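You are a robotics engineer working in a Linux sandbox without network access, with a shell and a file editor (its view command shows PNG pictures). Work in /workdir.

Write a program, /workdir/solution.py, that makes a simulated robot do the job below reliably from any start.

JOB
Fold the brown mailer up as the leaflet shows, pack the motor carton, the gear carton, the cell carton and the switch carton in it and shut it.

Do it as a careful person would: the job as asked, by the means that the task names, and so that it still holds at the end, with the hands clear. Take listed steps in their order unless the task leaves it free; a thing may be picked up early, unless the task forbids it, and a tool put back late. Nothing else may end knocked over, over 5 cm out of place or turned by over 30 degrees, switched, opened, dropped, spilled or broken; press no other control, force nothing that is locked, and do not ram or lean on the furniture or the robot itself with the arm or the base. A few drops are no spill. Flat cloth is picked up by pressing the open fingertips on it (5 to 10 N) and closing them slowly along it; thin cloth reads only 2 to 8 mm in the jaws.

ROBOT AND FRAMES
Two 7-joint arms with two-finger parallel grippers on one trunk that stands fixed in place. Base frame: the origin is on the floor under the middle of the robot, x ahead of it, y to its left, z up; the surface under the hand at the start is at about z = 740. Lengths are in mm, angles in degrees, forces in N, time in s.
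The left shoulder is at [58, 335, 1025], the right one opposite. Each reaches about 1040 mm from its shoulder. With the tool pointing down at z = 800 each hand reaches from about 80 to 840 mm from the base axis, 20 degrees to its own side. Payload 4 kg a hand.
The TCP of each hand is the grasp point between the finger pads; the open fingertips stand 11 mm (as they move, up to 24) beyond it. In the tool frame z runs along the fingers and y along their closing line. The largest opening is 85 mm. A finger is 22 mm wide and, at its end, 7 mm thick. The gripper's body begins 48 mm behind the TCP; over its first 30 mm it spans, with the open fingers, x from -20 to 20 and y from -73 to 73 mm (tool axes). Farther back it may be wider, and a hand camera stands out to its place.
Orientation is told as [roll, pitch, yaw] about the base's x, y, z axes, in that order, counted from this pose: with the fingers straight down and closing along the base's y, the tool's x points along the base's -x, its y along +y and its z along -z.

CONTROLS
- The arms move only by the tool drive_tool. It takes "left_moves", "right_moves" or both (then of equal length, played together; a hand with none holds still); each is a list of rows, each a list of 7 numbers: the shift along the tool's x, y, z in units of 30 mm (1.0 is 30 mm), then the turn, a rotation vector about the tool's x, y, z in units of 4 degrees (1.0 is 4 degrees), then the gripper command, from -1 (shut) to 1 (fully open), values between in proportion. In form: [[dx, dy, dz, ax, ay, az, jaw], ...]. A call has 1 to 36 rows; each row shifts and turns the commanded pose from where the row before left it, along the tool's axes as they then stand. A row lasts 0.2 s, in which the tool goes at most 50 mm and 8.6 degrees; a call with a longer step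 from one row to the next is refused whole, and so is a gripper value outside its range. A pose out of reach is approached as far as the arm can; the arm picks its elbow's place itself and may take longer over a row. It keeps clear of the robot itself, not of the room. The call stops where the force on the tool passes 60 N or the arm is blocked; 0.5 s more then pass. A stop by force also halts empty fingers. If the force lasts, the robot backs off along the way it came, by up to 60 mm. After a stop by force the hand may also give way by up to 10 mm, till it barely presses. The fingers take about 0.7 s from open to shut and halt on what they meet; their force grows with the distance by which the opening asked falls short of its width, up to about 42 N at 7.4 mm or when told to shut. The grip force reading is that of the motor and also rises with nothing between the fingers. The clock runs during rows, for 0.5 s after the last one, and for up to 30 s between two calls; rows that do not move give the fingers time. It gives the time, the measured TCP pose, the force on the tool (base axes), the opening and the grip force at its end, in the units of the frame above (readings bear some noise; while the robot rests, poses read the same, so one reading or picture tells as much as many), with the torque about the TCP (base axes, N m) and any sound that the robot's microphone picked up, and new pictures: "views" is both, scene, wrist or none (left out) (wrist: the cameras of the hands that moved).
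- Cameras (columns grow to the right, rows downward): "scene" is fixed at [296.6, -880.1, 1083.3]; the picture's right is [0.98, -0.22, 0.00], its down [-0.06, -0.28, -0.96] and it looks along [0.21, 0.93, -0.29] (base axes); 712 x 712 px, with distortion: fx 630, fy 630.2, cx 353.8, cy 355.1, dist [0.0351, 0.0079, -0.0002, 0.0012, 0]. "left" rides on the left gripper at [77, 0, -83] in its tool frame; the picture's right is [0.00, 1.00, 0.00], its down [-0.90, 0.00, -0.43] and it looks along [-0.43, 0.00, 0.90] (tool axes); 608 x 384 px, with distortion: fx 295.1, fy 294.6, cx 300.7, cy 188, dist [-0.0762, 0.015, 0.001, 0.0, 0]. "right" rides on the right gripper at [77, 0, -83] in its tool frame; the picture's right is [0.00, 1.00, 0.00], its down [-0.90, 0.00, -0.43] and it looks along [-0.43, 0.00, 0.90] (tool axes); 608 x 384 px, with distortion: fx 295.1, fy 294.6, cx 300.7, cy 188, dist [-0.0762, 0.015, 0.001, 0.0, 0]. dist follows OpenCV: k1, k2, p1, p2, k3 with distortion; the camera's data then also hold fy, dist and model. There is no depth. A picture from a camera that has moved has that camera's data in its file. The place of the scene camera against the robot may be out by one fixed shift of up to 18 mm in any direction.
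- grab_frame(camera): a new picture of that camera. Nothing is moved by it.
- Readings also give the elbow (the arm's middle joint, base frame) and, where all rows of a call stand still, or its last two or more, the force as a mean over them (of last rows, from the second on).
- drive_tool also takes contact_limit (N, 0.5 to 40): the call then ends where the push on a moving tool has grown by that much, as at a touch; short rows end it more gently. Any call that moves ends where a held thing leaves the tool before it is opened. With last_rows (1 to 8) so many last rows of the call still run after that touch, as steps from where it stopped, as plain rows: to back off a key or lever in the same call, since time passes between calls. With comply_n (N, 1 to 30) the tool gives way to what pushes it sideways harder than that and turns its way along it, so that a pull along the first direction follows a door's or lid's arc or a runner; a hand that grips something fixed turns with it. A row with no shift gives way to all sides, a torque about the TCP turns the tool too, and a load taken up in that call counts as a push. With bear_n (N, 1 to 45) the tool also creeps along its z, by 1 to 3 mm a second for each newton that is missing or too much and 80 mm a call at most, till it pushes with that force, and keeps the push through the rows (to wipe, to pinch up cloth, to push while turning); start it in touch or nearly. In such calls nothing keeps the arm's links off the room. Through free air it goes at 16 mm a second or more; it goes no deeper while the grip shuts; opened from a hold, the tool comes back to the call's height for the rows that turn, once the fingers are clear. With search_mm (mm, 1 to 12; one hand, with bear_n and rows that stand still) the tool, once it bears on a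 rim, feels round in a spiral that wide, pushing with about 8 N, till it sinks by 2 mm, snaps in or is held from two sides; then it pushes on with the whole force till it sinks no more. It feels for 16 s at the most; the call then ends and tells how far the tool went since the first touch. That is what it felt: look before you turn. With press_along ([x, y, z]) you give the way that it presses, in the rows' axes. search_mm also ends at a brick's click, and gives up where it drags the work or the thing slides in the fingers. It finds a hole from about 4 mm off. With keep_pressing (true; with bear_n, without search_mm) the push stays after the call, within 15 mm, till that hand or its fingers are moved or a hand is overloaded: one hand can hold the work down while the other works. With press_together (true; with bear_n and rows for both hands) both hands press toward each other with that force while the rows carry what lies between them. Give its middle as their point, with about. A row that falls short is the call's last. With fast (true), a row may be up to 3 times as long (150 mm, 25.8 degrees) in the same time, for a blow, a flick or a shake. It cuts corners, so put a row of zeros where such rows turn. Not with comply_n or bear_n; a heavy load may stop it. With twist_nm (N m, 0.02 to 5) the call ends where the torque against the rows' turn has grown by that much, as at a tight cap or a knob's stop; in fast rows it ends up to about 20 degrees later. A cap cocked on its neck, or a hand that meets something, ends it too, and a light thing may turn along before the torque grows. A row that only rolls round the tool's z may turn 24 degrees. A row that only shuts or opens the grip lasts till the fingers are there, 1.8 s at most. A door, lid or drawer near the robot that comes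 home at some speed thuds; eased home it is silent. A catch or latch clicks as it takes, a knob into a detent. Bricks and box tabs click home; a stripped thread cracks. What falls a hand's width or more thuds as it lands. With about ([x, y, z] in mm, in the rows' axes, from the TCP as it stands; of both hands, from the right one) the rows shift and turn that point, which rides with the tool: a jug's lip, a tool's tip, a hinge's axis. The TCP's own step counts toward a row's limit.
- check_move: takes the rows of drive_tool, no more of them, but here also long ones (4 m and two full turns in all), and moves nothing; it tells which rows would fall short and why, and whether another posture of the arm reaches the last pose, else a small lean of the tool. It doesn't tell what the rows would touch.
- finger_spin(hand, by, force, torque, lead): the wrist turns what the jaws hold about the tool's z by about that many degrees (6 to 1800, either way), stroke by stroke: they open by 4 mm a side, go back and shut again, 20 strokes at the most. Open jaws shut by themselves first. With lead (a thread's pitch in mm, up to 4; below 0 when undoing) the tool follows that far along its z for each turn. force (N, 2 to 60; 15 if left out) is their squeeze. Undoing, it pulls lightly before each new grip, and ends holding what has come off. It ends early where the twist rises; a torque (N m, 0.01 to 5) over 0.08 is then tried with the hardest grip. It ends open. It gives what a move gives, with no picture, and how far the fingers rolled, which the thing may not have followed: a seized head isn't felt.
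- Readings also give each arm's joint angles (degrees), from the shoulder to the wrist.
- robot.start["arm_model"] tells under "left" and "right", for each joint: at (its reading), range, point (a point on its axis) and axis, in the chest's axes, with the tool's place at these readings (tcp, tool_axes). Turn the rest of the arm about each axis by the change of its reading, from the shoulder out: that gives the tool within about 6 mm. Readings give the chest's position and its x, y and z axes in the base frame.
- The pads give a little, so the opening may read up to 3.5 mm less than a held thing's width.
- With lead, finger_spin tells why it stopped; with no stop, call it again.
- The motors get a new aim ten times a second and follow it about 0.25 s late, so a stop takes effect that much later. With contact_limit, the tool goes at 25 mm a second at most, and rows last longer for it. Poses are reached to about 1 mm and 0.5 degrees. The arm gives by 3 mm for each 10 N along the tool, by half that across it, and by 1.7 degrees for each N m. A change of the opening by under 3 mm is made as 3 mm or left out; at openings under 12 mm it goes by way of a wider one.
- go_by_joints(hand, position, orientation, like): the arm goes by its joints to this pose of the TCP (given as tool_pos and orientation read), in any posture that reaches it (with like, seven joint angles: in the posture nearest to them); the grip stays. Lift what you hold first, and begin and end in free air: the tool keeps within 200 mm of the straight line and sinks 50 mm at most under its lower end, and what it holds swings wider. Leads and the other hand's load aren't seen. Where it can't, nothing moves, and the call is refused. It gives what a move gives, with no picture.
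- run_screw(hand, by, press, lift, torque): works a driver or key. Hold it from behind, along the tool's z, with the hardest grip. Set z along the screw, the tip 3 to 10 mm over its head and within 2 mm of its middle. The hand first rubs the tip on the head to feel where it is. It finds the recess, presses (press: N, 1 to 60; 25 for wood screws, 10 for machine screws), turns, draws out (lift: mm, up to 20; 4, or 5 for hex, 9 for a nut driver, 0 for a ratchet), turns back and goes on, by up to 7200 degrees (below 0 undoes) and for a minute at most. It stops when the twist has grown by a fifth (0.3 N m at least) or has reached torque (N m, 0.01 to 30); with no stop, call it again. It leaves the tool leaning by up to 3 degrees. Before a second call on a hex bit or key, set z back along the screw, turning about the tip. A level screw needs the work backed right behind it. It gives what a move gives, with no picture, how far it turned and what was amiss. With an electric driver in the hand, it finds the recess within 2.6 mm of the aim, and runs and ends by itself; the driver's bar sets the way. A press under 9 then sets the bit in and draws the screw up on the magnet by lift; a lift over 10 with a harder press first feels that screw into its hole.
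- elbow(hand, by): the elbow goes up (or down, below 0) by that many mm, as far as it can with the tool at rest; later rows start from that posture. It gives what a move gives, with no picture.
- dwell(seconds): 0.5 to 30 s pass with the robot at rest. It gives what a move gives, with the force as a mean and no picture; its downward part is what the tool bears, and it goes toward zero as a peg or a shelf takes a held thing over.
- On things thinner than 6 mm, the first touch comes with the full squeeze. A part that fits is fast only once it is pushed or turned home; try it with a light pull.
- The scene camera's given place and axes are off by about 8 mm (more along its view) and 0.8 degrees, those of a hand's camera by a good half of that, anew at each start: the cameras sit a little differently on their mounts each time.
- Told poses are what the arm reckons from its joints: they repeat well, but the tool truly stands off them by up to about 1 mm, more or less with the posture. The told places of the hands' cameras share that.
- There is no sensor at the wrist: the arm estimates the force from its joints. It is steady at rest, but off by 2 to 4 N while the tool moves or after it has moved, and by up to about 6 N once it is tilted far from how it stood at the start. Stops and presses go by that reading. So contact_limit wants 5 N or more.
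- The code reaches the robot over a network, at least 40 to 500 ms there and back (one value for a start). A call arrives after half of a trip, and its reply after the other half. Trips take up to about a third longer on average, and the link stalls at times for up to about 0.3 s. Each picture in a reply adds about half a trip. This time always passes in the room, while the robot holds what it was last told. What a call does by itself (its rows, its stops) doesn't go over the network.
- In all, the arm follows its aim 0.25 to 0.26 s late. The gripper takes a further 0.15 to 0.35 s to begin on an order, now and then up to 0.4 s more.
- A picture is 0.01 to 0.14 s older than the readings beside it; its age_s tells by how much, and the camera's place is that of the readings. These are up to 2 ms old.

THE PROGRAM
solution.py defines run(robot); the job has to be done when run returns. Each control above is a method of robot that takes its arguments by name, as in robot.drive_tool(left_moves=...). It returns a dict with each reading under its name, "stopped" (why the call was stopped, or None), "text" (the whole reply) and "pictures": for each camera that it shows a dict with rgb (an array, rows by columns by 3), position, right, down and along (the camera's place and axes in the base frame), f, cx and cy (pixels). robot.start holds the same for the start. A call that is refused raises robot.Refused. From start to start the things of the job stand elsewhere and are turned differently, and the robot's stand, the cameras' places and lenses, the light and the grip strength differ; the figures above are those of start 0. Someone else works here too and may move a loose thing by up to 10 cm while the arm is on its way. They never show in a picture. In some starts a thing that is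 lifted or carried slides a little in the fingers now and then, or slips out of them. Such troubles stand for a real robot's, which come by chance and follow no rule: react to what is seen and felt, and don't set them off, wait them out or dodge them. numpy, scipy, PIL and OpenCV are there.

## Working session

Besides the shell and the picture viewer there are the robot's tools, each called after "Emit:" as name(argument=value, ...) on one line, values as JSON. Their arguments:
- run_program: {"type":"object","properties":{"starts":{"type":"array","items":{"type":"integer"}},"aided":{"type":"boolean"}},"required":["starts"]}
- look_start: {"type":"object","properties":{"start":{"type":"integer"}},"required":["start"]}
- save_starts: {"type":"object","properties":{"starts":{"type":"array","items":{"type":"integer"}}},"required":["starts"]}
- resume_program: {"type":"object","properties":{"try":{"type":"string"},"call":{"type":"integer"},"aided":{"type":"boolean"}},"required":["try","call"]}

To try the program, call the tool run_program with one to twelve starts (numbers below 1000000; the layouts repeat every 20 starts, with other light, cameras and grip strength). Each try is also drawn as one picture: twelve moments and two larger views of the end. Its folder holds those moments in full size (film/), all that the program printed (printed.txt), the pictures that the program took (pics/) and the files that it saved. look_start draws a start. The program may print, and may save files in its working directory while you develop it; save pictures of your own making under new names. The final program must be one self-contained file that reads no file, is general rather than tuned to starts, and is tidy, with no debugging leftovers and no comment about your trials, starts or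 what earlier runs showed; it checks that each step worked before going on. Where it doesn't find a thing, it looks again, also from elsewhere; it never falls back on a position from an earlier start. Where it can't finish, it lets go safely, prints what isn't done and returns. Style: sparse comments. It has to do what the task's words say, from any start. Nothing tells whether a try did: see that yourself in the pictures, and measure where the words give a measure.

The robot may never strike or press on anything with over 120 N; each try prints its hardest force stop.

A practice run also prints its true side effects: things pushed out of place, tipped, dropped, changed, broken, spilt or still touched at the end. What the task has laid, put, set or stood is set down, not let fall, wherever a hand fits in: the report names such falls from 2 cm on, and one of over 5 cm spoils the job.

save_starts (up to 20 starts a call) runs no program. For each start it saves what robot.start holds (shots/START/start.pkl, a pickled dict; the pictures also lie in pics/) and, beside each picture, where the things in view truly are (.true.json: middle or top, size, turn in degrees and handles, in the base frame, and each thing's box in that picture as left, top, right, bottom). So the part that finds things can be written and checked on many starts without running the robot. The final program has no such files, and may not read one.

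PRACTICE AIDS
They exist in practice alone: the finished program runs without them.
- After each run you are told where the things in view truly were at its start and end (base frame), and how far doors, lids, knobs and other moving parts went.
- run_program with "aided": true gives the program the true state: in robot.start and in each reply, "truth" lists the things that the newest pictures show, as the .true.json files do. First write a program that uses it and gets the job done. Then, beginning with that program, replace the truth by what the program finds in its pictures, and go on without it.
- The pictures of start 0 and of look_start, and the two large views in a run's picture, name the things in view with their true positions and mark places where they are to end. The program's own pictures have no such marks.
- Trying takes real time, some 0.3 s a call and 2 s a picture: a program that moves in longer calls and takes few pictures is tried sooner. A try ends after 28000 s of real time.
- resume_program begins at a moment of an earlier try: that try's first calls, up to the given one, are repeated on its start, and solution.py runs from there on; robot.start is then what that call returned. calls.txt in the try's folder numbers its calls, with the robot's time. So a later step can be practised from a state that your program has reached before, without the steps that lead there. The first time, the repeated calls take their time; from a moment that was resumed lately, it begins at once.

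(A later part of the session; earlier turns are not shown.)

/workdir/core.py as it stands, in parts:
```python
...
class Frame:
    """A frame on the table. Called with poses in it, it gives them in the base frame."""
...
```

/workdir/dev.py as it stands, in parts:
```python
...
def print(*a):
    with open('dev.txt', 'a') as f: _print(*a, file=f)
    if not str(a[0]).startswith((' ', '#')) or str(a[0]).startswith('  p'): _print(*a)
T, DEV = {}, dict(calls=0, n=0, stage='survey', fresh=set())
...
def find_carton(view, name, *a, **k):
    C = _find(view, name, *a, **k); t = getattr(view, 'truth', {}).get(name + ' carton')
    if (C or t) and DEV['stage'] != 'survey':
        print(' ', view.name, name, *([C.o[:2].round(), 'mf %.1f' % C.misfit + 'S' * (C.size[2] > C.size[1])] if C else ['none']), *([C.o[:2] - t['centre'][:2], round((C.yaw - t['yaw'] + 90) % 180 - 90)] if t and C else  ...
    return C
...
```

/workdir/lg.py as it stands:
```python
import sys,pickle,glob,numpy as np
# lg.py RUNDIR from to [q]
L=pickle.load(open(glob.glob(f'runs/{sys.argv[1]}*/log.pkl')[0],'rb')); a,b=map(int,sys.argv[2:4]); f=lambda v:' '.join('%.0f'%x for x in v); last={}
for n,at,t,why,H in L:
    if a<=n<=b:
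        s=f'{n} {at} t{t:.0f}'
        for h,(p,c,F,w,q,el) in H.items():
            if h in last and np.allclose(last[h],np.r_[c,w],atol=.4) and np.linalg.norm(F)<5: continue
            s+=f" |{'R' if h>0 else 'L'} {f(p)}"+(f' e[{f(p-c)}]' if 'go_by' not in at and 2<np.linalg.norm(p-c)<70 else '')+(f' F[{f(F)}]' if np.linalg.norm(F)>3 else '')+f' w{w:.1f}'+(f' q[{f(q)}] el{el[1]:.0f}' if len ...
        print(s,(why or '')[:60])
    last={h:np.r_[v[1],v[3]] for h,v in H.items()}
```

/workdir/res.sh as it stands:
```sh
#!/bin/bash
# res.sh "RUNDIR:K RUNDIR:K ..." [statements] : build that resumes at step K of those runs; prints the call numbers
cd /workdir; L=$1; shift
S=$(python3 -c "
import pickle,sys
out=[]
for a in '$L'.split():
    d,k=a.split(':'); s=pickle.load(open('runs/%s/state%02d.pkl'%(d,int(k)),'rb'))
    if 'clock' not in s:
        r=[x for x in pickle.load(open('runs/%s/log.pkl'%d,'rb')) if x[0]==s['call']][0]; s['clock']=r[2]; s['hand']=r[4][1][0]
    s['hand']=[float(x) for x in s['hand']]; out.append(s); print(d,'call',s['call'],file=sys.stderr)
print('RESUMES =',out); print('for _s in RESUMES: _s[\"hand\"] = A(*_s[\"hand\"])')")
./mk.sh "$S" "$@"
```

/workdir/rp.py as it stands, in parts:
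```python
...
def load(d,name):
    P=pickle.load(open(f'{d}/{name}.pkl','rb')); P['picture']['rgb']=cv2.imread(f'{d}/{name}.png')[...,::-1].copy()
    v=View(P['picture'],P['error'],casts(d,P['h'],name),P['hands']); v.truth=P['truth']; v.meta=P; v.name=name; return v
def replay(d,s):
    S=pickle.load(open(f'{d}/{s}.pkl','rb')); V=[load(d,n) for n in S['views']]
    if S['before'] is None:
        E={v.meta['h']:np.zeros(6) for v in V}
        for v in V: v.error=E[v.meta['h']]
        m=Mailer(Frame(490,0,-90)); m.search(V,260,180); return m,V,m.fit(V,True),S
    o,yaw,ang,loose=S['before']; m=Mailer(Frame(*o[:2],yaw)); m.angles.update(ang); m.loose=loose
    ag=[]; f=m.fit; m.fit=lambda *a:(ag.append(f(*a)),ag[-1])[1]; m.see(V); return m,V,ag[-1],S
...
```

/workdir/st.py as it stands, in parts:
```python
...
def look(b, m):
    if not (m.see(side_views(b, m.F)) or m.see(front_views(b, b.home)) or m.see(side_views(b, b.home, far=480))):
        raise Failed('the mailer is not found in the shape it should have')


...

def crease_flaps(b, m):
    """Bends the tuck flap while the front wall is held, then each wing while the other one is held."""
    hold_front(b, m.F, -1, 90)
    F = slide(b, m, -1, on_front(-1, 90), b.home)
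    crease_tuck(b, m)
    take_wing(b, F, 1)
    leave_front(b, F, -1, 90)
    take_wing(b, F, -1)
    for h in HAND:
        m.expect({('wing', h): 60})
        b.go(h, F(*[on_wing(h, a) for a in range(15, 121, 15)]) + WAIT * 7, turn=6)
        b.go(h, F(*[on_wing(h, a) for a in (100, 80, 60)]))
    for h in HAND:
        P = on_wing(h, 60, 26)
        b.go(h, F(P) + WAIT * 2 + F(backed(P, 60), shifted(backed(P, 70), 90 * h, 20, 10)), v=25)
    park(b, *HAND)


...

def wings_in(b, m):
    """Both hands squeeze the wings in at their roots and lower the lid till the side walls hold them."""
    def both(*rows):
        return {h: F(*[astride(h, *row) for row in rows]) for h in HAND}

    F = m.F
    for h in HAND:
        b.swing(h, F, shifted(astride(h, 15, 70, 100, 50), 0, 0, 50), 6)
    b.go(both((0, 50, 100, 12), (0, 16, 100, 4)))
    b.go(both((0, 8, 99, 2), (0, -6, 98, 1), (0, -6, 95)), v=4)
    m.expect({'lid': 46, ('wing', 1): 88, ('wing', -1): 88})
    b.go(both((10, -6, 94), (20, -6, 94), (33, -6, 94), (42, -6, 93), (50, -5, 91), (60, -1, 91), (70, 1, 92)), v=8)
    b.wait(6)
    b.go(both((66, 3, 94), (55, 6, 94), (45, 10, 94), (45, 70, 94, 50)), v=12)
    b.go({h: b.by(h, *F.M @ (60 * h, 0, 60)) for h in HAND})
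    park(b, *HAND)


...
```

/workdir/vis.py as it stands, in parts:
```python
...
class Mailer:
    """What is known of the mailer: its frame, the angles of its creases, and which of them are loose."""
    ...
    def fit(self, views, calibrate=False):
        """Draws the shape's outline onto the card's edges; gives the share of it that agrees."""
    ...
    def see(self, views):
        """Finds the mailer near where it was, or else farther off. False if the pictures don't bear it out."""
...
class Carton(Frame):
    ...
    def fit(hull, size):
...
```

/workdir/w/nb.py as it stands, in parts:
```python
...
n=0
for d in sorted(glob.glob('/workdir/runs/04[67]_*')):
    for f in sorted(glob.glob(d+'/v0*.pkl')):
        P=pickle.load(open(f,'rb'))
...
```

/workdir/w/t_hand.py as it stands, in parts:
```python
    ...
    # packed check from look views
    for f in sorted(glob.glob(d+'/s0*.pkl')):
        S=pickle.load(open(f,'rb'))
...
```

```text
truly, parts that move: brown mailer right inner wall turns from 90 (shut) to 0 (open) degrees: 0 at the start, 0 to 0 on the way, 0 at the end; brown mailer right wall top turns from 90 (shut) to 0 (open) degrees: 0 at the start, 0 to 0.2 on the way, 0.2 at the end; brown mailer right back ear turns from 90 (shut) to 0 (open) degrees: 0 at the start, -1.9 to 0.4 on the way, 0.3 at the end; brown mailer right outer wall turns from 90 (shut) to 0 (open) degrees: -0 at the start, -2.6 to 2.3 on the way, 0.7 at the end; brown mailer left inner wall turns from 90 (shut) to 0 (open) degrees: 0 at the start, 0 to 7.2 on the way, 1.4 at the end; brown mailer left front ear turns from 90 (shut) to 0 (open) degrees: -0 at the start, -0 to 142.2 on the way, 74 at the end; brown mailer left wall top turns from 90 (shut) to 0 (open) degrees: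 0 at the start, 0 to 8.1 on the way, 1.3 at the end; brown mailer left outer wall turns from 90 (shut) to 0 (open) degrees: -0 at the start, -0 to 92.1 on the way, 47.9 at the end
FAULT moved1 19
raising the front and back walls: the front wall is not in the right hand
raising the front and back walls: the front wall is not in the right hand
end t 264.7 calls 108 clicks 0

start 83: the program ran to its end; ended at 463 s after 146 calls; force stops 0; side effects: none; picture: runs/052_start83/film.png
truly, at the start (base frame, mm): brown mailer middle [568.0, -25.0, 741.0], turned -25.0 degrees; motor carton middle [491.0, 312.0, 755.0], turned -16.0 degrees; brown mailer inside top [569.0, -22.0, 743.0], turned -25.0 degrees; gear carton middle [565.0, -429.0, 754.0], turned -136.0 degrees; cell carton middle [504.0, -365.0, 753.0], turned -140.0 degrees; switch carton middle [509.0, 398.0, 753.0], turned -11.0 degrees; white kit tray middle [535.0, -397.0, 745.0], turned -136.0 degrees; brown mailer front wall middle [531.0, -102.0, 741.0], turned to 0.0 degrees (shut 90.0, open 0.0); brown mailer right front ear middle [631.0, -148.0, 741.0], turned to -0.0 degrees (shut 90.0, open 0.0); brown mailer left front ear middle [432.0, -55.0, 741.0], turned to -0.0 degrees (shut 90.0, open 0.0); brown mailer left back ear middle [504.0, 97.0, 741.0], turned to 0.0 degrees (shut 90.0, open 0.0); brown mailer left inner wall middle [403.0, 52.0, 741.0], turned to 0.0 degrees (shut 90.0, open 0.0); brown mailer left lid wing middle [551.0, 171.0, 741.0], turned to 0.0 degrees (shut 90.0, open 0.0); brown mailer left wall top middle [432.0, 38.0, 741.0], turned to 0.0 degrees (shut 90.0, open 0.0); brown mailer left outer wall middle [461.0, 25.0, 741.0], turned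 to -0.0 degrees (shut 90.0, open 0.0); brown mailer right outer wall middle [674.0, -75.0, 741.0], turned to -0.0 degrees (shut 90.0, open 0.0)
truly, at the end (base frame, mm): brown mailer middle [484.0, -44.0, 741.0], turned -78.0 degrees; motor carton middle [491.0, 312.0, 755.0], turned -16.0 degrees; brown mailer inside top [488.0, -43.0, 743.0], turned -78.0 degrees; gear carton middle [565.0, -429.0, 754.0], turned -136.0 degrees; cell carton middle [504.0, -365.0, 753.0], turned -140.0 degrees; switch carton middle [509.0, 398.0, 753.0], turned -11.0 degrees; brown mailer right lid wing middle [563.0, -128.0, 855.0], turned to -1.4 degrees (shut 90.0, open 0.0); brown mailer left lid wing middle [521.0, 64.0, 855.0], turned to 0.5 degrees (shut 90.0, open 0.0); brown mailer left inner wall middle [450.0, 115.0, 798.0], turned to 1.1 degrees (shut 90.0, open 0.0); white kit tray middle [500.0, 355.0, 745.0], turned -12.0 degrees; white kit tray middle [535.0, -397.0, 745.0], turned -136.0 degrees; brown mailer right wall top middle [502.0, -127.0, 800.0], turned to 87.0 degrees (shut 90.0, open 0.0); brown mailer tuck flap middle [545.0, -31.0, 935.0], turned to 0.4 degrees (shut 90.0, open 0.0); brown mailer left wall top middle [455.0, 91.0, 778.0], turned to 1.0 degrees (shut 90.0, open 0.0); brown mailer right front ear middle [470.0, -134.0, 770.0], turned to 89.5 degrees (shut 90.0, open 0.0); brown mailer right outer wall middle [502.0, -131.0, 771.0], turned to 89.5 degrees (shut 90.0, open 0.0)
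truly, parts that move: brown mailer front wall turns from 90 (shut) to 0 (open) degrees: 0 at the start, -22.5 to 107.7 on the way, 88.4 at the end; brown mailer right front ear turns from 90 (shut) to 0 (open) degrees: -0 at the start, -0 to 139.2 on the way, 89.5 at the end; brown mailer left front ear turns from 90 (shut) to 0 (open) degrees: -0 at the start, -0 to 148.2 on the way, 83 at the end; brown mailer left back ear turns from 90 (shut) to 0 (open) degrees: 0 at the start, 0 to 133.3 on the way, 83.9 at the end; brown mailer left inner wall turns from 90 (shut) to 0 (open) degrees: 0 at the start, 0 to 5.7 on the way, 1.1 at the end; brown mailer left lid wing turns from 90 (shut) to 0 (open) degrees: 0 at the start, 0 to 0.7 on the way, 0.5 at the end; brown mailer left wall top turns from 90 (shut) to 0 (open) degrees: 0 at the start, 0 to 9 on the way, 1 at the end; brown mailer left outer wall turns from 90 (shut) to 0 (open) degrees: -0 at the start, -0 to 93.3 on the way, 36.7 at the end
FAULT lifted 57
end t 462.7 calls 146 clicks 2

start 84: the program ran to its end; ended at 652 s after 211 calls; force stops 0; side effects: none; picture: runs/052_start84/film.png
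truly, at the start (base frame, mm): brown mailer middle [422.0, 76.0, 741.0], turned -144.0 degrees; motor carton middle [467.0, 429.0, 755.0], turned 90.0 degrees; brown mailer inside top [424.0, 73.0, 743.0], turned -144.0 degrees; gear carton middle [348.0, -292.0, 754.0], turned 30.0 degrees; cell carton middle [393.0, -368.0, 753.0], turned 26.0 degrees; switch carton middle [379.0, 422.0, 753.0], turned 95.0 degrees; brown mailer left front ear middle [462.0, 208.0, 741.0], turned to -0.0 degrees (shut 90.0, open 0.0); brown mailer lid middle [521.0, -62.0, 741.0], turned to -0.0 degrees (shut 90.0, open 0.0); brown mailer tuck flap middle [568.0, -127.0, 741.0], turned to -0.0 degrees (shut 90.0, open 0.0); brown mailer right lid wing middle [442.0, -120.0, 741.0], turned to 0.0 degrees (shut 90.0, open 0.0); brown mailer left wall top middle [543.0, 163.0, 741.0], turned to 0.0 degrees (shut 90.0, open 0.0); brown mailer left inner wall middle [569.0, 182.0, 741.0], turned to 0.0 degrees (shut 90.0, open 0.0); brown mailer left outer wall middle [517.0, 144.0, 741.0], turned to -0.0 degrees (shut 90.0, open 0.0); brown mailer left lid wing middle [601.0, -5.0, 741.0], turned to 0.0 degrees (shut 90.0, open 0.0); brown mailer back wall middle [472.0, 6.0, 741.0], turned to -0.0 degrees (shut 90.0, open 0.0); brown mailer front wall middle [372.0, 145.0, 741.0], turned to 0.0 degrees (shut 90.0, open 0.0)
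truly, at the end (base frame, mm): brown mailer middle [483.0, 17.0, 741.0], turned -78.0 degrees; motor carton middle [467.0, 429.0, 755.0], turned 90.0 degrees; brown mailer inside top [487.0, 18.0, 743.0], turned -78.0 degrees; gear carton middle [348.0, -292.0, 754.0], turned 30.0 degrees; cell carton middle [393.0, -368.0, 753.0], turned 26.0 degrees; switch carton middle [379.0, 422.0, 753.0], turned 95.0 degrees; brown mailer right lid wing middle [584.0, -62.0, 853.0], turned to -1.4 degrees (shut 90.0, open 0.0); brown mailer right inner wall middle [504.0, -82.0, 803.0], turned to 67.7 degrees (shut 90.0, open 0.0); brown mailer right wall top middle [510.0, -107.0, 788.0], turned to 40.5 degrees (shut 90.0, open 0.0); white kit tray middle [423.0, 426.0, 745.0], turned 94.0 degrees; brown mailer right front ear middle [454.0, -83.0, 777.0], turned to 75.5 degrees (shut 90.0, open 0.0); brown mailer left inner wall middle [448.0, 173.0, 801.0], turned to 0.9 degrees (shut 90.0, open 0.0); brown mailer tuck flap middle [580.0, 38.0, 930.0], turned to 0.3 degrees (shut 90.0, open 0.0); brown mailer left lid wing middle [541.0, 130.0, 853.0], turned to 0.3 degrees (shut 90.0, open 0.0); brown mailer right outer wall middle [506.0, -88.0, 763.0], turned to 48.2 degrees (shut 90.0, open 0.0); white kit tray middle [371.0, -330.0, 745.0], turned 30.0 degrees
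truly, parts that move: brown mailer left front ear turns from 90 (shut) to 0 (open) degrees: -0 at the start, -0 to 144.8 on the way, 75.5 at the end; brown mailer lid turns from 90 (shut) to 0 (open) degrees: -0 at the start, -10.4 to 5.5 on the way, -1.3 at the end; brown mailer tuck flap turns from 90 (shut) to 0 (open) degrees: -0 at the start, -0 to 0.4 on the way, 0.3 at the end; brown mailer right lid wing turns from 90 (shut) to 0 (open) degrees: 0 at the start, -3 to 0.6 on the way, -1.4 at the end; brown mailer left wall top turns from 90 (shut) to 0 (open) degrees: 0 at the start, 0 to 8.6 on the way, 0.8 at the end; brown mailer left inner wall turns from 90 (shut) to 0 (open) degrees: 0 at the start, 0 to 6.6 on the way, 0.9 at the end; brown mailer left outer wall turns from 90 (shut) to 0 (open) degrees: -0 at the start, -3 to 93.2 on the way, 38.9 at the end; brown mailer left lid wing turns from 90 (shut) to 0 (open) degrees: 0 at the start, 0 to 0.4 on the way, 0.3 at the end
FAULT block 93
Not done (it did not work): locking the right side, locking the left side, packing the motor carton, packing the gear carton, packing the cell carton, packing the switch carton, bending the flaps, putting the wings in, shutting the lid
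end t 651.6 calls 211 clicks 0

start 85: the program ran to its end; ended at 875 s after 301 calls; force stops 0; side effects: kit motor was dropped, not set down; motor carton was let fall 7 cm into its place; picture: runs/052_start85/film.png
truly, at the start (base frame, mm): brown mailer middle [549.0, 6.0, 741.0], turned -104.0 degrees; motor carton middle [475.0, 258.0, 755.0], turned -32.0 degrees; brown mailer inside top [553.0, 5.0, 743.0], turned -104.0 degrees; gear carton middle [486.0, -451.0, 754.0], turned 117.0 degrees; cell carton middle [565.0, -412.0, 753.0], turned 112.0 degrees; switch carton middle [516.0, 336.0, 753.0], turned -27.0 degrees; brown mailer left front ear middle [495.0, 134.0, 741.0], turned to -0.0 degrees (shut 90.0, open 0.0); white kit tray middle [495.0, 297.0, 745.0], turned -27.0 degrees; brown mailer left inner wall middle [595.0, 182.0, 741.0], turned to 0.0 degrees (shut 90.0, open 0.0); brown mailer left wall top middle [587.0, 152.0, 741.0], turned to 0.0 degrees (shut 90.0, open 0.0); brown mailer left outer wall middle [578.0, 120.0, 741.0], turned to -0.0 degrees (shut 90.0, open 0.0); brown mailer right inner wall middle [504.0, -169.0, 741.0], turned to 0.0 degrees (shut 90.0, open 0.0); brown mailer right wall top middle [512.0, -139.0, 741.0], turned to 0.0 degrees (shut 90.0, open 0.0); brown mailer right outer wall middle [520.0, -107.0, 741.0], turned to -0.0 degrees (shut 90.0, open 0.0); brown mailer front wall middle [467.0, 28.0, 741.0], turned to 0.0 degrees (shut 90.0, open 0.0); brown mailer left back ear middle [658.0, 92.0, 741.0], turned to 0.0 degrees (shut 90.0, open 0.0)
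truly, at the end (base frame, mm): brown mailer middle [473.0, -46.0, 741.0], turned -87.0 degrees; white kit tray middle [495.0, 297.0, 745.0], turned -27.0 degrees; white kit tray middle [525.0, -432.0, 745.0], turned 117.0 degrees; brown mailer right wall top middle [477.0, -131.0, 800.0], turned to 87.5 degrees (shut 90.0, open 0.0); brown mailer left wall top middle [468.0, 40.0, 800.0], turned to 88.1 degrees (shut 90.0, open 0.0); brown mailer right outer wall middle [477.0, -134.0, 771.0], turned to 89.5 degrees (shut 90.0, open 0.0); brown mailer left outer wall middle [468.0, 43.0, 771.0], turned to 89.5 degrees (shut 90.0, open 0.0); brown mailer right lid wing middle [477.0, -123.0, 778.0], turned to 88.9 degrees (shut 90.0, open 0.0); brown mailer left lid wing middle [469.0, 32.0, 778.0], turned to 88.9 degrees (shut 90.0, open 0.0); brown mailer right inner wall middle [477.0, -127.0, 771.0], turned to 91.8 degrees (shut 90.0, open 0.0); brown mailer left inner wall middle [469.0, 36.0, 771.0], turned to 91.2 degrees (shut 90.0, open 0.0); brown mailer lid middle [473.0, -46.0, 799.0], turned to 89.7 degrees (shut 90.0, open 0.0); brown mailer tuck flap middle [419.0, -48.0, 773.0], turned to 89.9 degrees (shut 90.0, open 0.0); brown mailer front wall middle [416.0, -49.0, 770.0], turned to 89.4 degrees (shut 90.0, open 0.0); brown mailer back wall middle [529.0, -43.0, 771.0], turned to 91.0 degrees (shut 90.0, open 0.0); red lead middle [703.0, 450.0, 743.0]
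truly, parts that move: brown mailer left front ear turns from 90 (shut) to 0 (open) degrees: -0 at the start, -0 to 144.9 on the way, 89.5 at the end; brown mailer left inner wall turns from 90 (shut) to 0 (open) degrees: 0 at the start, 0 to 100.8 on the way, 91.2 at the end; brown mailer left wall top turns from 90 (shut) to 0 (open) degrees: 0 at the start, 0 to 98.9 on the way, 88.1 at the end; brown mailer left outer wall turns from 90 (shut) to 0 (open) degrees: -0 at the start, -0 to 93.5 on the way, 89.5 at the end; brown mailer right inner wall turns from 90 (shut) to 0 (open) degrees: 0 at the start, 0 to 99.8 on the way, 91.8 at the end; brown mailer right wall top turns from 90 (shut) to 0 (open) degrees: 0 at the start, 0 to 98.4 on the way, 87.5 at the end; brown mailer right outer wall turns from 90 (shut) to 0 (open) degrees: -0 at the start, -2.5 to 93 on the way, 89.5 at the end; brown mailer front wall turns from 90 (shut) to 0 (open) degrees: 0 at the start, -23.2 to 107.4 on the way, 89.4 at the end
FAULT overbox 160
packing the motor carton: the motor carton is not in the left hand
The mailer is folded, packed and shut.
end t 874.9 calls 301 clicks 4

start 86: the program ran to its end; ended at 667 s after 217 calls; force stops 0; side effects: none; picture: runs/052_start86/film.png
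truly, at the start (base frame, mm): brown mailer middle [524.0, 138.0, 741.0], turned -69.0 degrees; motor carton middle [551.0, 405.0, 755.0], turned -47.0 degrees; brown mailer inside top [528.0, 139.0, 743.0], turned -69.0 degrees; gear carton middle [529.0, -212.0, 754.0], turned -19.0 degrees; cell carton middle [501.0, -295.0, 753.0], turned -23.0 degrees; switch carton middle [611.0, 470.0, 753.0], turned -43.0 degrees; brown mailer left inner wall middle [460.0, 308.0, 741.0], turned to 0.0 degrees (shut 90.0, open 0.0); brown mailer right front ear middle [483.0, 6.0, 741.0], turned to -0.0 degrees (shut 90.0, open 0.0); brown mailer left wall top middle [471.0, 278.0, 741.0], turned to 0.0 degrees (shut 90.0, open 0.0); brown mailer left outer wall middle [483.0, 248.0, 741.0], turned to -0.0 degrees (shut 90.0, open 0.0); brown mailer left back ear middle [564.0, 270.0, 741.0], turned to 0.0 degrees (shut 90.0, open 0.0); brown mailer right inner wall middle [587.0, -32.0, 741.0], turned to 0.0 degrees (shut 90.0, open 0.0); white kit tray middle [515.0, -253.0, 745.0], turned -19.0 degrees; brown mailer right wall top middle [576.0, -2.0, 741.0], turned to 0.0 degrees (shut 90.0, open 0.0); brown mailer left front ear middle [406.0, 211.0, 741.0], turned to -0.0 degrees (shut 90.0, open 0.0); white kit tray middle [581.0, 437.0, 745.0], turned -43.0 degrees
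truly, at the end (base frame, mm): brown mailer middle [485.0, 26.0, 741.0], turned -77.0 degrees; motor carton middle [551.0, 405.0, 755.0], turned -47.0 degrees; brown mailer inside top [489.0, 27.0, 743.0], turned -77.0 degrees; gear carton middle [529.0, -212.0, 754.0], turned -19.0 degrees; cell carton middle [501.0, -295.0, 753.0], turned -23.0 degrees; switch carton middle [611.0, 470.0, 753.0], turned -43.0 degrees; brown mailer right lid wing middle [587.0, -52.0, 852.0], turned to -1.5 degrees (shut 90.0, open 0.0); brown mailer right inner wall middle [507.0, -72.0, 802.0], turned to 72.9 degrees (shut 90.0, open 0.0); brown mailer right wall top middle [513.0, -98.0, 789.0], turned to 36.5 degrees (shut 90.0, open 0.0); white kit tray middle [515.0, -253.0, 745.0], turned -19.0 degrees; brown mailer right front ear middle [458.0, -73.0, 777.0], turned to 76.2 degrees (shut 90.0, open 0.0); brown mailer left inner wall middle [450.0, 182.0, 801.0], turned to 0.9 degrees (shut 90.0, open 0.0); brown mailer left lid wing middle [543.0, 140.0, 853.0], turned to 0.4 degrees (shut 90.0, open 0.0); brown mailer tuck flap middle [583.0, 48.0, 930.0], turned to 0.0 degrees (shut 90.0, open 0.0); brown mailer right outer wall middle [509.0, -79.0, 763.0], turned to 48.8 degrees (shut 90.0, open 0.0); white kit tray middle [581.0, 437.0, 745.0], turned -43.0 degrees
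truly, parts that move: brown mailer left inner wall turns from 90 (shut) to 0 (open) degrees: 0 at the start, 0 to 7.5 on the way, 0.9 at the end; brown mailer right front ear turns from 90 (shut) to 0 (open) degrees: -0 at the start, -0 to 145.2 on the way, 76.2 at the end; brown mailer left wall top turns from 90 (shut) to 0 (open) degrees: 0 at the start, 0 to 9.7 on the way, 0.8 at the end; brown mailer left outer wall turns from 90 (shut) to 0 (open) degrees: -0 at the start, -0 to 93.6 on the way, 39.1 at the end; brown mailer left back ear turns from 90 (shut) to 0 (open) degrees: 0 at the start, 0 to 134.5 on the way, 71.7 at the end; brown mailer right inner wall turns from 90 (shut) to 0 (open) degrees: 0 at the start, 0 to 122.5 on the way, 72.9 at the end; brown mailer right wall top turns from 90 (shut) to 0 (open) degrees: 0 at the start, 0 to 66.6 on the way, 36.5 at the end; brown mailer left front ear turns from 90 (shut) to 0 (open) degrees: -0 at the start, -0 to 145.5 on the way, 75.8 at the end
Not done (it did not work): locking the right side, locking the left side, packing the motor carton, packing the gear carton, packing the cell carton, packing the switch carton, bending the flaps, putting the wings in, shutting the lid
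end t 666.7 calls 217 clicks 0

start 87: the program ran to its end; ended at 141 s after 61 calls; force stops 0; side effects: none; picture: runs/052_start87/film.png
truly, at the start (base frame, mm): brown mailer middle [430.0, 14.0, 741.0], turned -162.0 degrees; motor carton middle [403.0, 254.0, 755.0], turned 5.0 degrees; brown mailer inside top [431.0, 10.0, 743.0], turned -162.0 degrees; gear carton middle [391.0, -331.0, 754.0], turned 22.0 degrees; cell carton middle [423.0, -413.0, 753.0], turned 17.0 degrees; switch carton middle [389.0, 341.0, 753.0], turned 9.0 degrees; brown mailer tuck flap middle [509.0, -223.0, 741.0], turned to -0.0 degrees (shut 90.0, open 0.0); brown mailer lid middle [483.0, -147.0, 741.0], turned to -0.0 degrees (shut 90.0, open 0.0); brown mailer right lid wing middle [390.0, -179.0, 741.0], turned to 0.0 degrees (shut 90.0, open 0.0); white kit tray middle [407.0, -372.0, 745.0], turned 22.0 degrees; brown mailer front wall middle [403.0, 95.0, 741.0], turned to 0.0 degrees (shut 90.0, open 0.0); brown mailer left front ear middle [508.0, 129.0, 741.0], turned to -0.0 degrees (shut 90.0, open 0.0); brown mailer left lid wing middle [577.0, -117.0, 741.0], turned to 0.0 degrees (shut 90.0, open 0.0); brown mailer left outer wall middle [542.0, 51.0, 741.0], turned to -0.0 degrees (shut 90.0, open 0.0); white kit tray middle [396.0, 297.0, 745.0], turned 9.0 degrees; brown mailer back wall middle [457.0, -67.0, 741.0], turned to -0.0 degrees (shut 90.0, open 0.0)
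truly, at the end (base frame, mm): brown mailer middle [430.0, 14.0, 741.0], turned -162.0 degrees; motor carton middle [403.0, 254.0, 755.0], turned 5.0 degrees; brown mailer inside top [431.0, 10.0, 743.0], turned -162.0 degrees; gear carton middle [391.0, -331.0, 754.0], turned 22.0 degrees; cell carton middle [423.0, -413.0, 753.0], turned 17.0 degrees; switch carton middle [389.0, 341.0, 753.0], turned 9.0 degrees; white kit tray middle [407.0, -372.0, 745.0], turned 22.0 degrees; white kit tray middle [396.0, 297.0, 745.0], turned 9.0 degrees; brown mailer tuck flap middle [509.0, -223.0, 741.0], turned to -0.0 degrees (shut 90.0, open 0.0); brown mailer left front ear middle [508.0, 129.0, 741.0], turned to -0.0 degrees (shut 90.0, open 0.0); brown mailer right lid wing middle [390.0, -179.0, 741.0], turned to 0.0 degrees (shut 90.0, open 0.0); brown mailer front wall middle [403.0, 95.0, 741.0], turned to 0.0 degrees (shut 90.0, open 0.0); brown mailer lid middle [483.0, -147.0, 741.0], turned to -0.0 degrees (shut 90.0, open 0.0); red lead middle [603.0, 450.0, 743.0]; brown mailer left outer wall middle [542.0, 51.0, 741.0], turned to -0.0 degrees (shut 90.0, open 0.0); brown mailer left wall top middle [572.0, 61.0, 741.0], turned to 0.0 degrees (shut 90.0, open 0.0)
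truly, parts that move: brown mailer tuck flap turns from 90 (shut) to 0 (open) degrees: -0 at the start, -0 to -0 on the way, -0 at the end; brown mailer lid turns from 90 (shut) to 0 (open) degrees: -0 at the start, -0 to -0 on the way, -0 at the end; brown mailer right lid wing turns from 90 (shut) to 0 (open) degrees: 0 at the start, 0 to 0 on the way, 0 at the end; brown mailer front wall turns from 90 (shut) to 0 (open) degrees: 0 at the start, 0 to 0 on the way, 0 at the end; brown mailer left front ear turns from 90 (shut) to 0 (open) degrees: -0 at the start, -0 to -0 on the way, -0 at the end; brown mailer left lid wing turns from 90 (shut) to 0 (open) degrees: 0 at the start, 0 to 0 on the way, 0 at the end; brown mailer left outer wall turns from 90 (shut) to 0 (open) degrees: -0 at the start, -0 to -0 on the way, -0 at the end; brown mailer back wall turns from 90 (shut) to 0 (open) degrees: -0 at the start, -0 to -0 on the way, -0 at the end
raising the front and back walls: the blank is no longer under the hands
raising the front and back walls: the blank is no longer under the hands
raising the front and back walls: the blank is no longer under the hands
Not done (it did not work): raising the front and back walls, folding the left ears in, folding the right ears in, locking the right side, locking the left side, packing the motor carton, packing the gear carton, packing the cell carton, packing the switch carton, bending the flaps, putting the wings in, shutting the lid
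end t 140.9 calls 61 clicks 0

start 88: the program ran to its end; ended at 878 s after 328 calls; force stops 0; side effects: kit switch on the floor; picture: runs/052_start88/film.png
truly, at the start (base frame, mm): brown mailer middle [525.0, -144.0, 741.0], turned 19.0 degrees; motor carton middle [409.0, 338.0, 755.0], turned -159.0 degrees; brown mailer inside top [523.0, -141.0, 743.0], turned 19.0 degrees; gear carton middle [416.0, -402.0, 754.0], turned -15.0 degrees; cell carton middle [394.0, -487.0, 753.0], turned -19.0 degrees; switch carton middle [447.0, 259.0, 753.0], turned -154.0 degrees; teal club t-shirt middle [720.0, -631.0, 772.0], its own corners (two of the hem, then the upper outer ends) [[715.0, -552.0, 741.0], [723.0, -624.0, 741.0], [621.0, -680.0, 741.0], [796.0, -576.0, 741.0]], the middle of its top edge [697.0, -714.0, 745.0], 20% lying open; white kit tray middle [405.0, -445.0, 745.0], turned -15.0 degrees; brown mailer tuck flap middle [445.0, 92.0, 741.0], turned to -0.0 degrees (shut 90.0, open 0.0); brown mailer lid middle [471.0, 16.0, 741.0], turned to -0.0 degrees (shut 90.0, open 0.0); brown mailer right lid wing middle [564.0, 48.0, 741.0], turned to 0.0 degrees (shut 90.0, open 0.0); brown mailer left lid wing middle [377.0, -14.0, 741.0], turned to 0.0 degrees (shut 90.0, open 0.0); brown mailer left front ear middle [447.0, -259.0, 741.0], turned to -0.0 degrees (shut 90.0, open 0.0); brown mailer front wall middle [552.0, -225.0, 741.0], turned to 0.0 degrees (shut 90.0, open 0.0); brown mailer back wall middle [497.0, -63.0, 741.0], turned to -0.0 degrees (shut 90.0, open 0.0); white kit tray middle [428.0, 298.0, 745.0], turned -155.0 degrees
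truly, at the end (base frame, mm): brown mailer middle [224.0, -32.0, 128.0], turned -107.0 degrees; motor carton middle [345.0, 2.0, 32.0], turned 172.0 degrees; brown mailer inside top [223.0, -31.0, 124.0], turned -107.0 degrees; white kit tray middle [428.0, 298.0, 745.0], turned -155.0 degrees; white kit tray middle [405.0, -445.0, 745.0], turned -15.0 degrees; red lead middle [653.0, 400.0, 743.0]; red plug middle [763.0, 374.0, 746.0], turned -90.0 degrees
truly, parts that move: brown mailer tuck flap turns from 90 (shut) to 0 (open) degrees: -0 at the start, -0.5 to 88.3 on the way, 37.2 at the end; brown mailer lid turns from 90 (shut) to 0 (open) degrees: -0 at the start, -7.9 to 20.8 on the way, 12.3 at the end; brown mailer right lid wing turns from 90 (shut) to 0 (open) degrees: 0 at the start, -2 to 120.2 on the way, 60.7 at the end; brown mailer left lid wing turns from 90 (shut) to 0 (open) degrees: 0 at the start, -1.5 to 117.8 on the way, 58.9 at the end; brown mailer left front ear turns from 90 (shut) to 0 (open) degrees: -0 at the start, -0 to 143.4 on the way, 89.5 at the end; brown mailer front wall turns from 90 (shut) to 0 (open) degrees: 0 at the start, -21.9 to 107.2 on the way, 90 at the end; brown mailer back wall turns from 90 (shut) to 0 (open) degrees: -0 at the start, -0 to 138.8 on the way, 91.3 at the end; brown mailer left outer wall turns from 90 (shut) to 0 (open) degrees: -0 at the start, -0 to 93.2 on the way, 89.6 at the end
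FAULT wings 270
Not done (the mailer is not found in the shape it should have): putting the wings in, shutting the lid
end t 877.9 calls 328 clicks 4

start 90: the program ran to its end; ended at 117 s after 57 calls; force stops 0; side effects: none; picture: runs/052_start90/film.png
truly, at the start (base frame, mm): brown mailer middle [491.0, -98.0, 741.0], turned -72.0 degrees; motor carton middle [666.0, 206.0, 755.0], turned 0.0 degrees; brown mailer inside top [495.0, -96.0, 743.0], turned -72.0 degrees; gear carton middle [480.0, -385.0, 754.0], turned 12.0 degrees; cell carton middle [499.0, -471.0, 753.0], turned 8.0 degrees; switch carton middle [659.0, 294.0, 753.0], turned 5.0 degrees; brown mailer right front ear middle [446.0, -228.0, 741.0], turned to -0.0 degrees (shut 90.0, open 0.0); brown mailer left inner wall middle [434.0, 75.0, 741.0], turned to 0.0 degrees (shut 90.0, open 0.0); brown mailer left wall top middle [444.0, 45.0, 741.0], turned to 0.0 degrees (shut 90.0, open 0.0); brown mailer right inner wall middle [549.0, -270.0, 741.0], turned to 0.0 degrees (shut 90.0, open 0.0); brown mailer right wall top middle [539.0, -240.0, 741.0], turned to 0.0 degrees (shut 90.0, open 0.0); brown mailer left outer wall middle [454.0, 14.0, 741.0], turned to -0.0 degrees (shut 90.0, open 0.0); brown mailer right outer wall middle [529.0, -209.0, 741.0], turned to -0.0 degrees (shut 90.0, open 0.0); white kit tray middle [489.0, -428.0, 745.0], turned 12.0 degrees; brown mailer left back ear middle [537.0, 33.0, 741.0], turned to 0.0 degrees (shut 90.0, open 0.0); brown mailer left front ear middle [377.0, -20.0, 741.0], turned to -0.0 degrees (shut 90.0, open 0.0)
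truly, at the end (base frame, mm): brown mailer middle [438.0, -65.0, 770.0], turned -96.0 degrees; motor carton middle [666.0, 206.0, 755.0], turned 0.0 degrees; brown mailer inside top [442.0, -66.0, 770.0], turned -96.0 degrees; gear carton middle [480.0, -385.0, 754.0], turned 12.0 degrees; cell carton middle [499.0, -471.0, 753.0], turned 8.0 degrees; switch carton middle [659.0, 294.0, 753.0], turned 5.0 degrees; brown mailer right inner wall middle [420.0, -246.0, 771.0], turned to -0.0 degrees (shut 90.0, open 0.0); brown mailer left inner wall middle [456.0, 115.0, 771.0], turned to -0.0 degrees (shut 90.0, open 0.0); white kit tray middle [489.0, -428.0, 745.0], turned 12.0 degrees; brown mailer right front ear middle [359.0, -168.0, 819.0], turned to 0.0 degrees (shut 90.0, open 0.0); brown mailer right wall top middle [423.0, -215.0, 771.0], turned to -0.0 degrees (shut 90.0, open 0.0); brown mailer left front ear middle [382.0, 51.0, 819.0], turned to 0.0 degrees (shut 90.0, open 0.0); brown mailer left wall top middle [453.0, 84.0, 771.0], turned to -0.0 degrees (shut 90.0, open 0.0); brown mailer right outer wall middle [426.0, -182.0, 770.0], turned to 0.2 degrees (shut 90.0, open 0.0); brown mailer left outer wall middle [450.0, 51.0, 770.0], turned to 0.4 degrees (shut 90.0, open 0.0); brown mailer right back ear middle [503.0, -182.0, 742.0], turned to 0.1 degrees (shut 90.0, open 0.0)
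truly, parts that move: brown mailer right front ear turns from 90 (shut) to 0 (open) degrees: -0 at the start, -0 to -0 on the way, 0 at the end; brown mailer left inner wall turns from 90 (shut) to 0 (open) degrees: 0 at the start, 0 to 0 on the way, -0 at the end; brown mailer left wall top turns from 90 (shut) to 0 (open) degrees: 0 at the start, 0 to 0 on the way, -0 at the end; brown mailer right inner wall turns from 90 (shut) to 0 (open) degrees: 0 at the start, 0 to 0 on the way, -0 at the end; brown mailer right wall top turns from 90 (shut) to 0 (open) degrees: 0 at the start, 0 to 0 on the way, -0 at the end; brown mailer left outer wall turns from 90 (shut) to 0 (open) degrees: -0 at the start, -0 to 1.7 on the way, 0.4 at the end; brown mailer right outer wall turns from 90 (shut) to 0 (open) degrees: -0 at the start, -0 to 0.8 on the way, 0.2 at the end; brown mailer left back ear turns from 90 (shut) to 0 (open) degrees: 0 at the start, 0 to 0.4 on the way, 0.4 at the end
FAULT carry 28
raising the front and back walls: the front wall is not in the right hand
Not done (the mailer is not found in the shape it should have): raising the front and back walls, folding the left ears in, folding the right ears in, locking the right side, locking the left side, packing the motor carton, packing the gear carton, packing the cell carton, packing the switch carton, bending the flaps, putting the wings in, shutting the lid
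end t 117.4 calls 57 clicks 0
```

```bash
cd /workdir
cp t.py w/faults.py; sed -n '/^#2/,$p' runs/052_start86/dev.txt | cut -c1-200;  python3 lg.py 052_start86 90 122 | cut -c1-170; head -8 runs/052_start87/dev.txt | cut -c1-150; python3 rp.py 052_start87/007
```

```text
#2 crease_side-1 call 46 t 115.9
  v011 487 76 -89.6 ag 0.89 err [ 0.7 -0.3] 0.4 tilt 0 fw=60 bw=72 l=-3/-0 lbe=75/70 lfe=81/76 low=50/49
#3 crease_side1 call 68 t 190.5
  v013 487 74 -90.1 ag 0.91 err [ 0.6 -0.7] -0.1 tilt 0 fw=59 bw=71 l=-5/-0 lbe=65/70 lfe=79 low=44 rbe=66/68 rfe=81 row=49
#4 lock_first1 call 90 t 261.9
  v015 486 26 -77.2 ag 0.96 err [ 0.7 -0. ] -0.2 tilt 0 l=-4/-2 lbe=71/72 lfe=76 low=38 fw=60 bw=80 rbe=56 rfe=81/76 row=47 rwt=42/37 riw=77/72
  v017 485 28 -77.0 ag 0.96 err [ 0.6 -0.5] 0.0 tilt 0 l=-4/-2 lbe=76/71 lfe=76 low=38 fw=60 bw=80 rbe=54 rfe=81/76 row=46 rwt=41/36 riw=79/72
  v019 486 26 -77.0 ag 0.97 err [ 0.6 -0.3] -0.0 tilt 0 l=-4/-2 lbe=78/72 lfe=75 low=38 fw=61 bw=80 rbe=52 rfe=82/76 row=46 rwt=42/36 riw=77/73
Not done (it did not work): locking the right side, locking the left side, packing the motor carton, packing the gear carton, packing the cell carton, packing the switch carton, bending the flaps, put
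90 look:539 t262 |R 464 -234 1060 w0.0 |L 465 385 1060 w0.0 
91 hold_front:591 t266 
92 hold_front:592 t268 |L 406 145 838 w60.4 
93 hold_front:593 t270 |L 420 136 792 e[2 -1 2] F[2 0 5] w2.8 
94 slide:599 t272 |L 415 74 794 e[1 1 3] F[1 3 6] w2.8 
95 square:754 t274 |L 414 74 794 e[1 0 3] F[1 2 6] w2.8 
96 square:755 t275 |R 509 -32 873 w66.4 |L 414 74 794 e[1 0 3] F[1 2 6] w2.8 
97 square:756 t277 |R 523 -62 823 w66.4 |L 414 74 794 e[1 0 3] F[1 2 6] w2.8 
98 square:756 t279 |R 501 -59 812 e[2 2 -12] F[-3 -1 13] w68.0 |L 414 74 794 e[1 0 3] F[2 1 6] w2.8 
99 square:757 t281 |R 504 -58 814 e[3 1 2] F[0 1 4] w67.2 stopped in row 5 (right hand): the held thing left the tool;
100 square:757 t282 |R 504 -57 811 e[3 2 -1] F[0 -0 11] w68.0 |L 414 74 794 w2.8 
101 square:759 t285 |R 504 -57 809 F[-2 -2 19] w66.4 |L 382 141 897 w50.4 
102 square:761 t295 |R 504 -57 805 e[-0 0 -6] F[-1 -2 19] w68.4 
103 square:762 t297 |R 504 -57 805 e[-0 1 -6] F[-1 -2 19] w68.0 |L 462 110 781 w34.4 
104 square:763 t299 |R 504 -57 805 e[-0 0 -6] F[-1 -2 19] w68.0 |L 462 109 782 w3.2 
105 square:764 t300 |R 492 -97 863 e[5 25 -48] w65.6 stopped in row 3 (right hand): the held thing left the tool;
106 square:764 t301 
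107 roll:778 t311 
108 roll:779 t313 |R 525 -163 793 w0.0 
109 roll:780 t316 |R 509 -91 811 w50.8 
110 roll:781 t323 |R 500 -48 778 F[-1 -1 3] w31.2 
111 roll:783 t326 |R 502 -55 780 w14.4 
112 roll:785 t332 |R 502 -57 778 e[1 2 3] F[-0 1 6] w18.8 
113 roll:788 t334 |R 503 -57 778 e[1 2 3] F[-0 1 5] w18.8 
114 roll:788 t338 |R 503 -57 777 e[1 1 4] F[-1 2 10] w17.2 
115 roll:788 t342 |R 502 -58 771 w16.4 stopped in row 13 (right hand): the held thing left the tool
116 roll:788 t343 stopped in row 1 (right hand): the held thing left the tool;
117 roll:788 t345 |R 501 -57 772 w22.0 stopped in row 1 (right hand): the held thing left the tool;
118 roll:788 t346 |L 463 106 782 w2.8 stopped in row 1 (right hand): the held thing left the tool;
119 roll:788 t347 |R 502 -58 774 e[-0 -0 2] F[-0 -1 3] w14.4 |L 463 106 782 w3.2 
120 roll:788 t348 |R 502 -58 772 e[-0 1 -4] w16.4 stopped in row 2 (right hand): the held thing left the tool;
121 roll:788 t352 |R 502 -58 776 F[-1 3 3] w18.4 |L 463 106 782 w3.2 
122 roll:788 t356 |R 502 -58 773 F[-1 -0 3] w16.8 
  v003 431 14 -161.1 ag 0.85 err [0.8 0. ] 0.9 tilt 0 
  home -37.0 [ 1.3  3.3  2.4  0.2  0.1 -0.2] [-2.4  3.7 -5.5  0.7  0.5 -0.6]
#1 crease_walls call 16 t 32.4
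  v007 431 14 -161.1 ag 0.55 err [0.8 0. ] 0.9 tilt 0 
raising the front and back walls: the blank is no longer under the hands
  v009 432 15 -161.1 ag 0.80 err [1.8 0.8] 0.9 tilt 0 
  v011 432 15 -161.1 ag 0.53 err [1.8 0.8] 0.9 tilt 0 
raising the front and back walls: the blank is no longer under the hands
052_start87/s007 crease_walls ag 0.55 err [0.8 0. ] 0.9 
```

View /workdir/w/m.png

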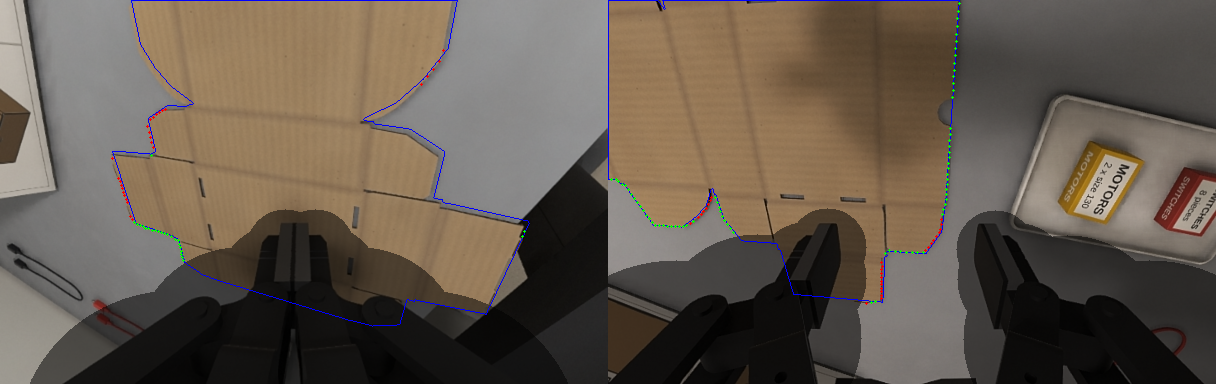

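```bash
cd /workdir; cat > w/cal.py <<'E'
import sys; sys.path.insert(0,'/workdir')
from rp import *
from multiprocessing import Pool
def one(d):
    S=sorted(f for f in glob.glob(d+'/s0*.pkl')); m,V,ag,_=replay(d,os.path.basename(S[0])[:-4]); E={v.meta['h']:v.error for v in V}
    C=[load(d,n) for n in pickle.load(open(S[1],'rb'))['views']]
    for v in C: v.error=E[v.meta['h']]
    K=[]
    for f in sorted(glob.glob(d+'/v0*.pkl')):
        P=pickle.load(open(f,'rb'))
        if P['stage'].startswith('pack') and P['at'].startswith(('pack','hover')) and P['hands'][0 if P['h']==1 else 1][0][2]<830:
            v=load(d,os.path.basename(f)[:-4]); v.error=E[v.meta['h']]; K.append(v)
    L=[]
    for f in S[2:]:
        s=pickle.load(open(f,'rb'))
        if s['stage'] in('crease_side1','lock_first1','wings_in','crease_flaps'):
            W=[load(d,n) for n in s['views']]
            for v in W: v.error=E[v.meta['h']]
            L.append((s,W))
    def rate():
        F=m.F; a=m.fit(C); T=V[0].truth.get('brown mailer') or V[1].truth['brown mailer']; e=m.F.o[:2]-T['centre'][:2]; m.F=F; ke=[]; le=[]
        for v in K:
            n=v.meta['stage'][4:]; c=find_carton(v,n); t=v.truth.get(n+' carton')
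            if c and t: ke.append(np.linalg.norm(c.o[:2]-t['centre'][:2]))
        for s,W in L:
            o,yaw,ang,loose=s['before']; q=Mailer(Frame(*o[:2],yaw)); q.angles.update(ang); q.loose=list(loose); q.see(W); t={k:x for v in W for k,x in v.truth.items()}.get('brown mailer')
            if t: le.append(np.linalg.norm(q.F.o[:2]-t['centre'][:2]))
        return [a,np.linalg.norm(e),np.mean(ke or [np.nan]),np.max(ke or [np.nan]),np.mean(le or [np.nan])]
    r=rate(); m.fit(V+C,True); return d[14:],r+rate()
np.set_printoptions(precision=2)
R=Pool(6).map(one,sorted(glob.glob('/workdir/runs/04[67]_*')+glob.glob('/workdir/runs/052_*')))
for d,r in R:
    if min(r[0],r[5])<.8: print(d,np.array(r))
print(np.nanmean([r for d,r in R],0)); print(np.nanmax([r for d,r in R],0))
E
nproc; OMP_NUM_THREADS=1 timeout 550 python3 w/cal.py
./res.sh "052_start86:4" "
def step(b, m, *a):
    peek(b, 'clamped'); raise Enough"
```

```text
2
046_start51 [0.71 1.12 2.12 3.5  1.29 0.9  1.82 1.11 1.91 1.58]
046_start52 [0.66 1.44 1.83 2.79 1.56 0.87 0.24 1.76 2.39 0.86]
046_start53 [0.75 2.5  4.17 5.85 0.76 0.86 1.47 1.51 2.27 0.74]
046_start55 [0.74 1.46 2.77 5.03 1.09 0.91 1.16 1.22 2.94 0.71]
046_start57 [0.8  1.99 2.27 3.61 0.77 0.9  1.66 2.19 5.29 1.25]
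046_start58 [0.8  0.96 2.52 3.89 0.73 0.92 0.17 1.76 2.54 0.48]
046_start59 [0.78 1.56 4.47 5.8  1.32 0.9  0.39 2.41 3.74 0.89]
046_start66 [0.78 1.08 3.28 4.13 1.56 0.9  0.18 2.31 3.7  0.68]
046_start67 [0.62 3.6  2.66 3.04 1.5  0.86 2.55 2.32 3.59 1.59]
047_start60 [0.74 1.26 1.9  3.33 0.87 0.89 1.08 1.31 2.19 1.04]
047_start64 [0.69 2.45 3.32 3.52 1.12 0.87 1.07 2.   2.1  0.95]
047_start69 [0.75 1.74 3.4  4.08 1.65 0.91 1.11 1.02 3.44 1.4 ]
047_start70 [0.79 0.41  nan  nan  nan 0.9  0.43  nan  nan  nan]
047_start73 [0.73 3.12 4.18 5.3  1.6  0.89 2.17 2.81 5.82 1.83]
052_start80 [0.75 2.41  nan  nan  nan 0.88 1.91  nan  nan  nan]
052_start83 [0.75 2.47  nan  nan 0.96 0.88 1.42  nan  nan 0.54]
052_start84 [0.76 3.29  nan  nan 0.78 0.88 2.45  nan  nan 0.93]
052_start86 [0.79 1.25  nan  nan 0.76 0.9  0.95  nan  nan 0.87]
052_start87 [0.56 5.56  nan  nan  nan 0.85 3.07  nan  nan  nan]
052_start88 [ 0.77  2.47  1.54  2.41 33.78  0.89  1.73  1.7   2.44 33.6 ]
[0.77 1.73 2.46 3.64 2.51 0.89 1.28 1.76 3.04 2.43]
[ 0.87  5.56  4.47  5.85 33.78  0.92  3.07  3.76  6.2  33.6 ]052_start86 call 90
```

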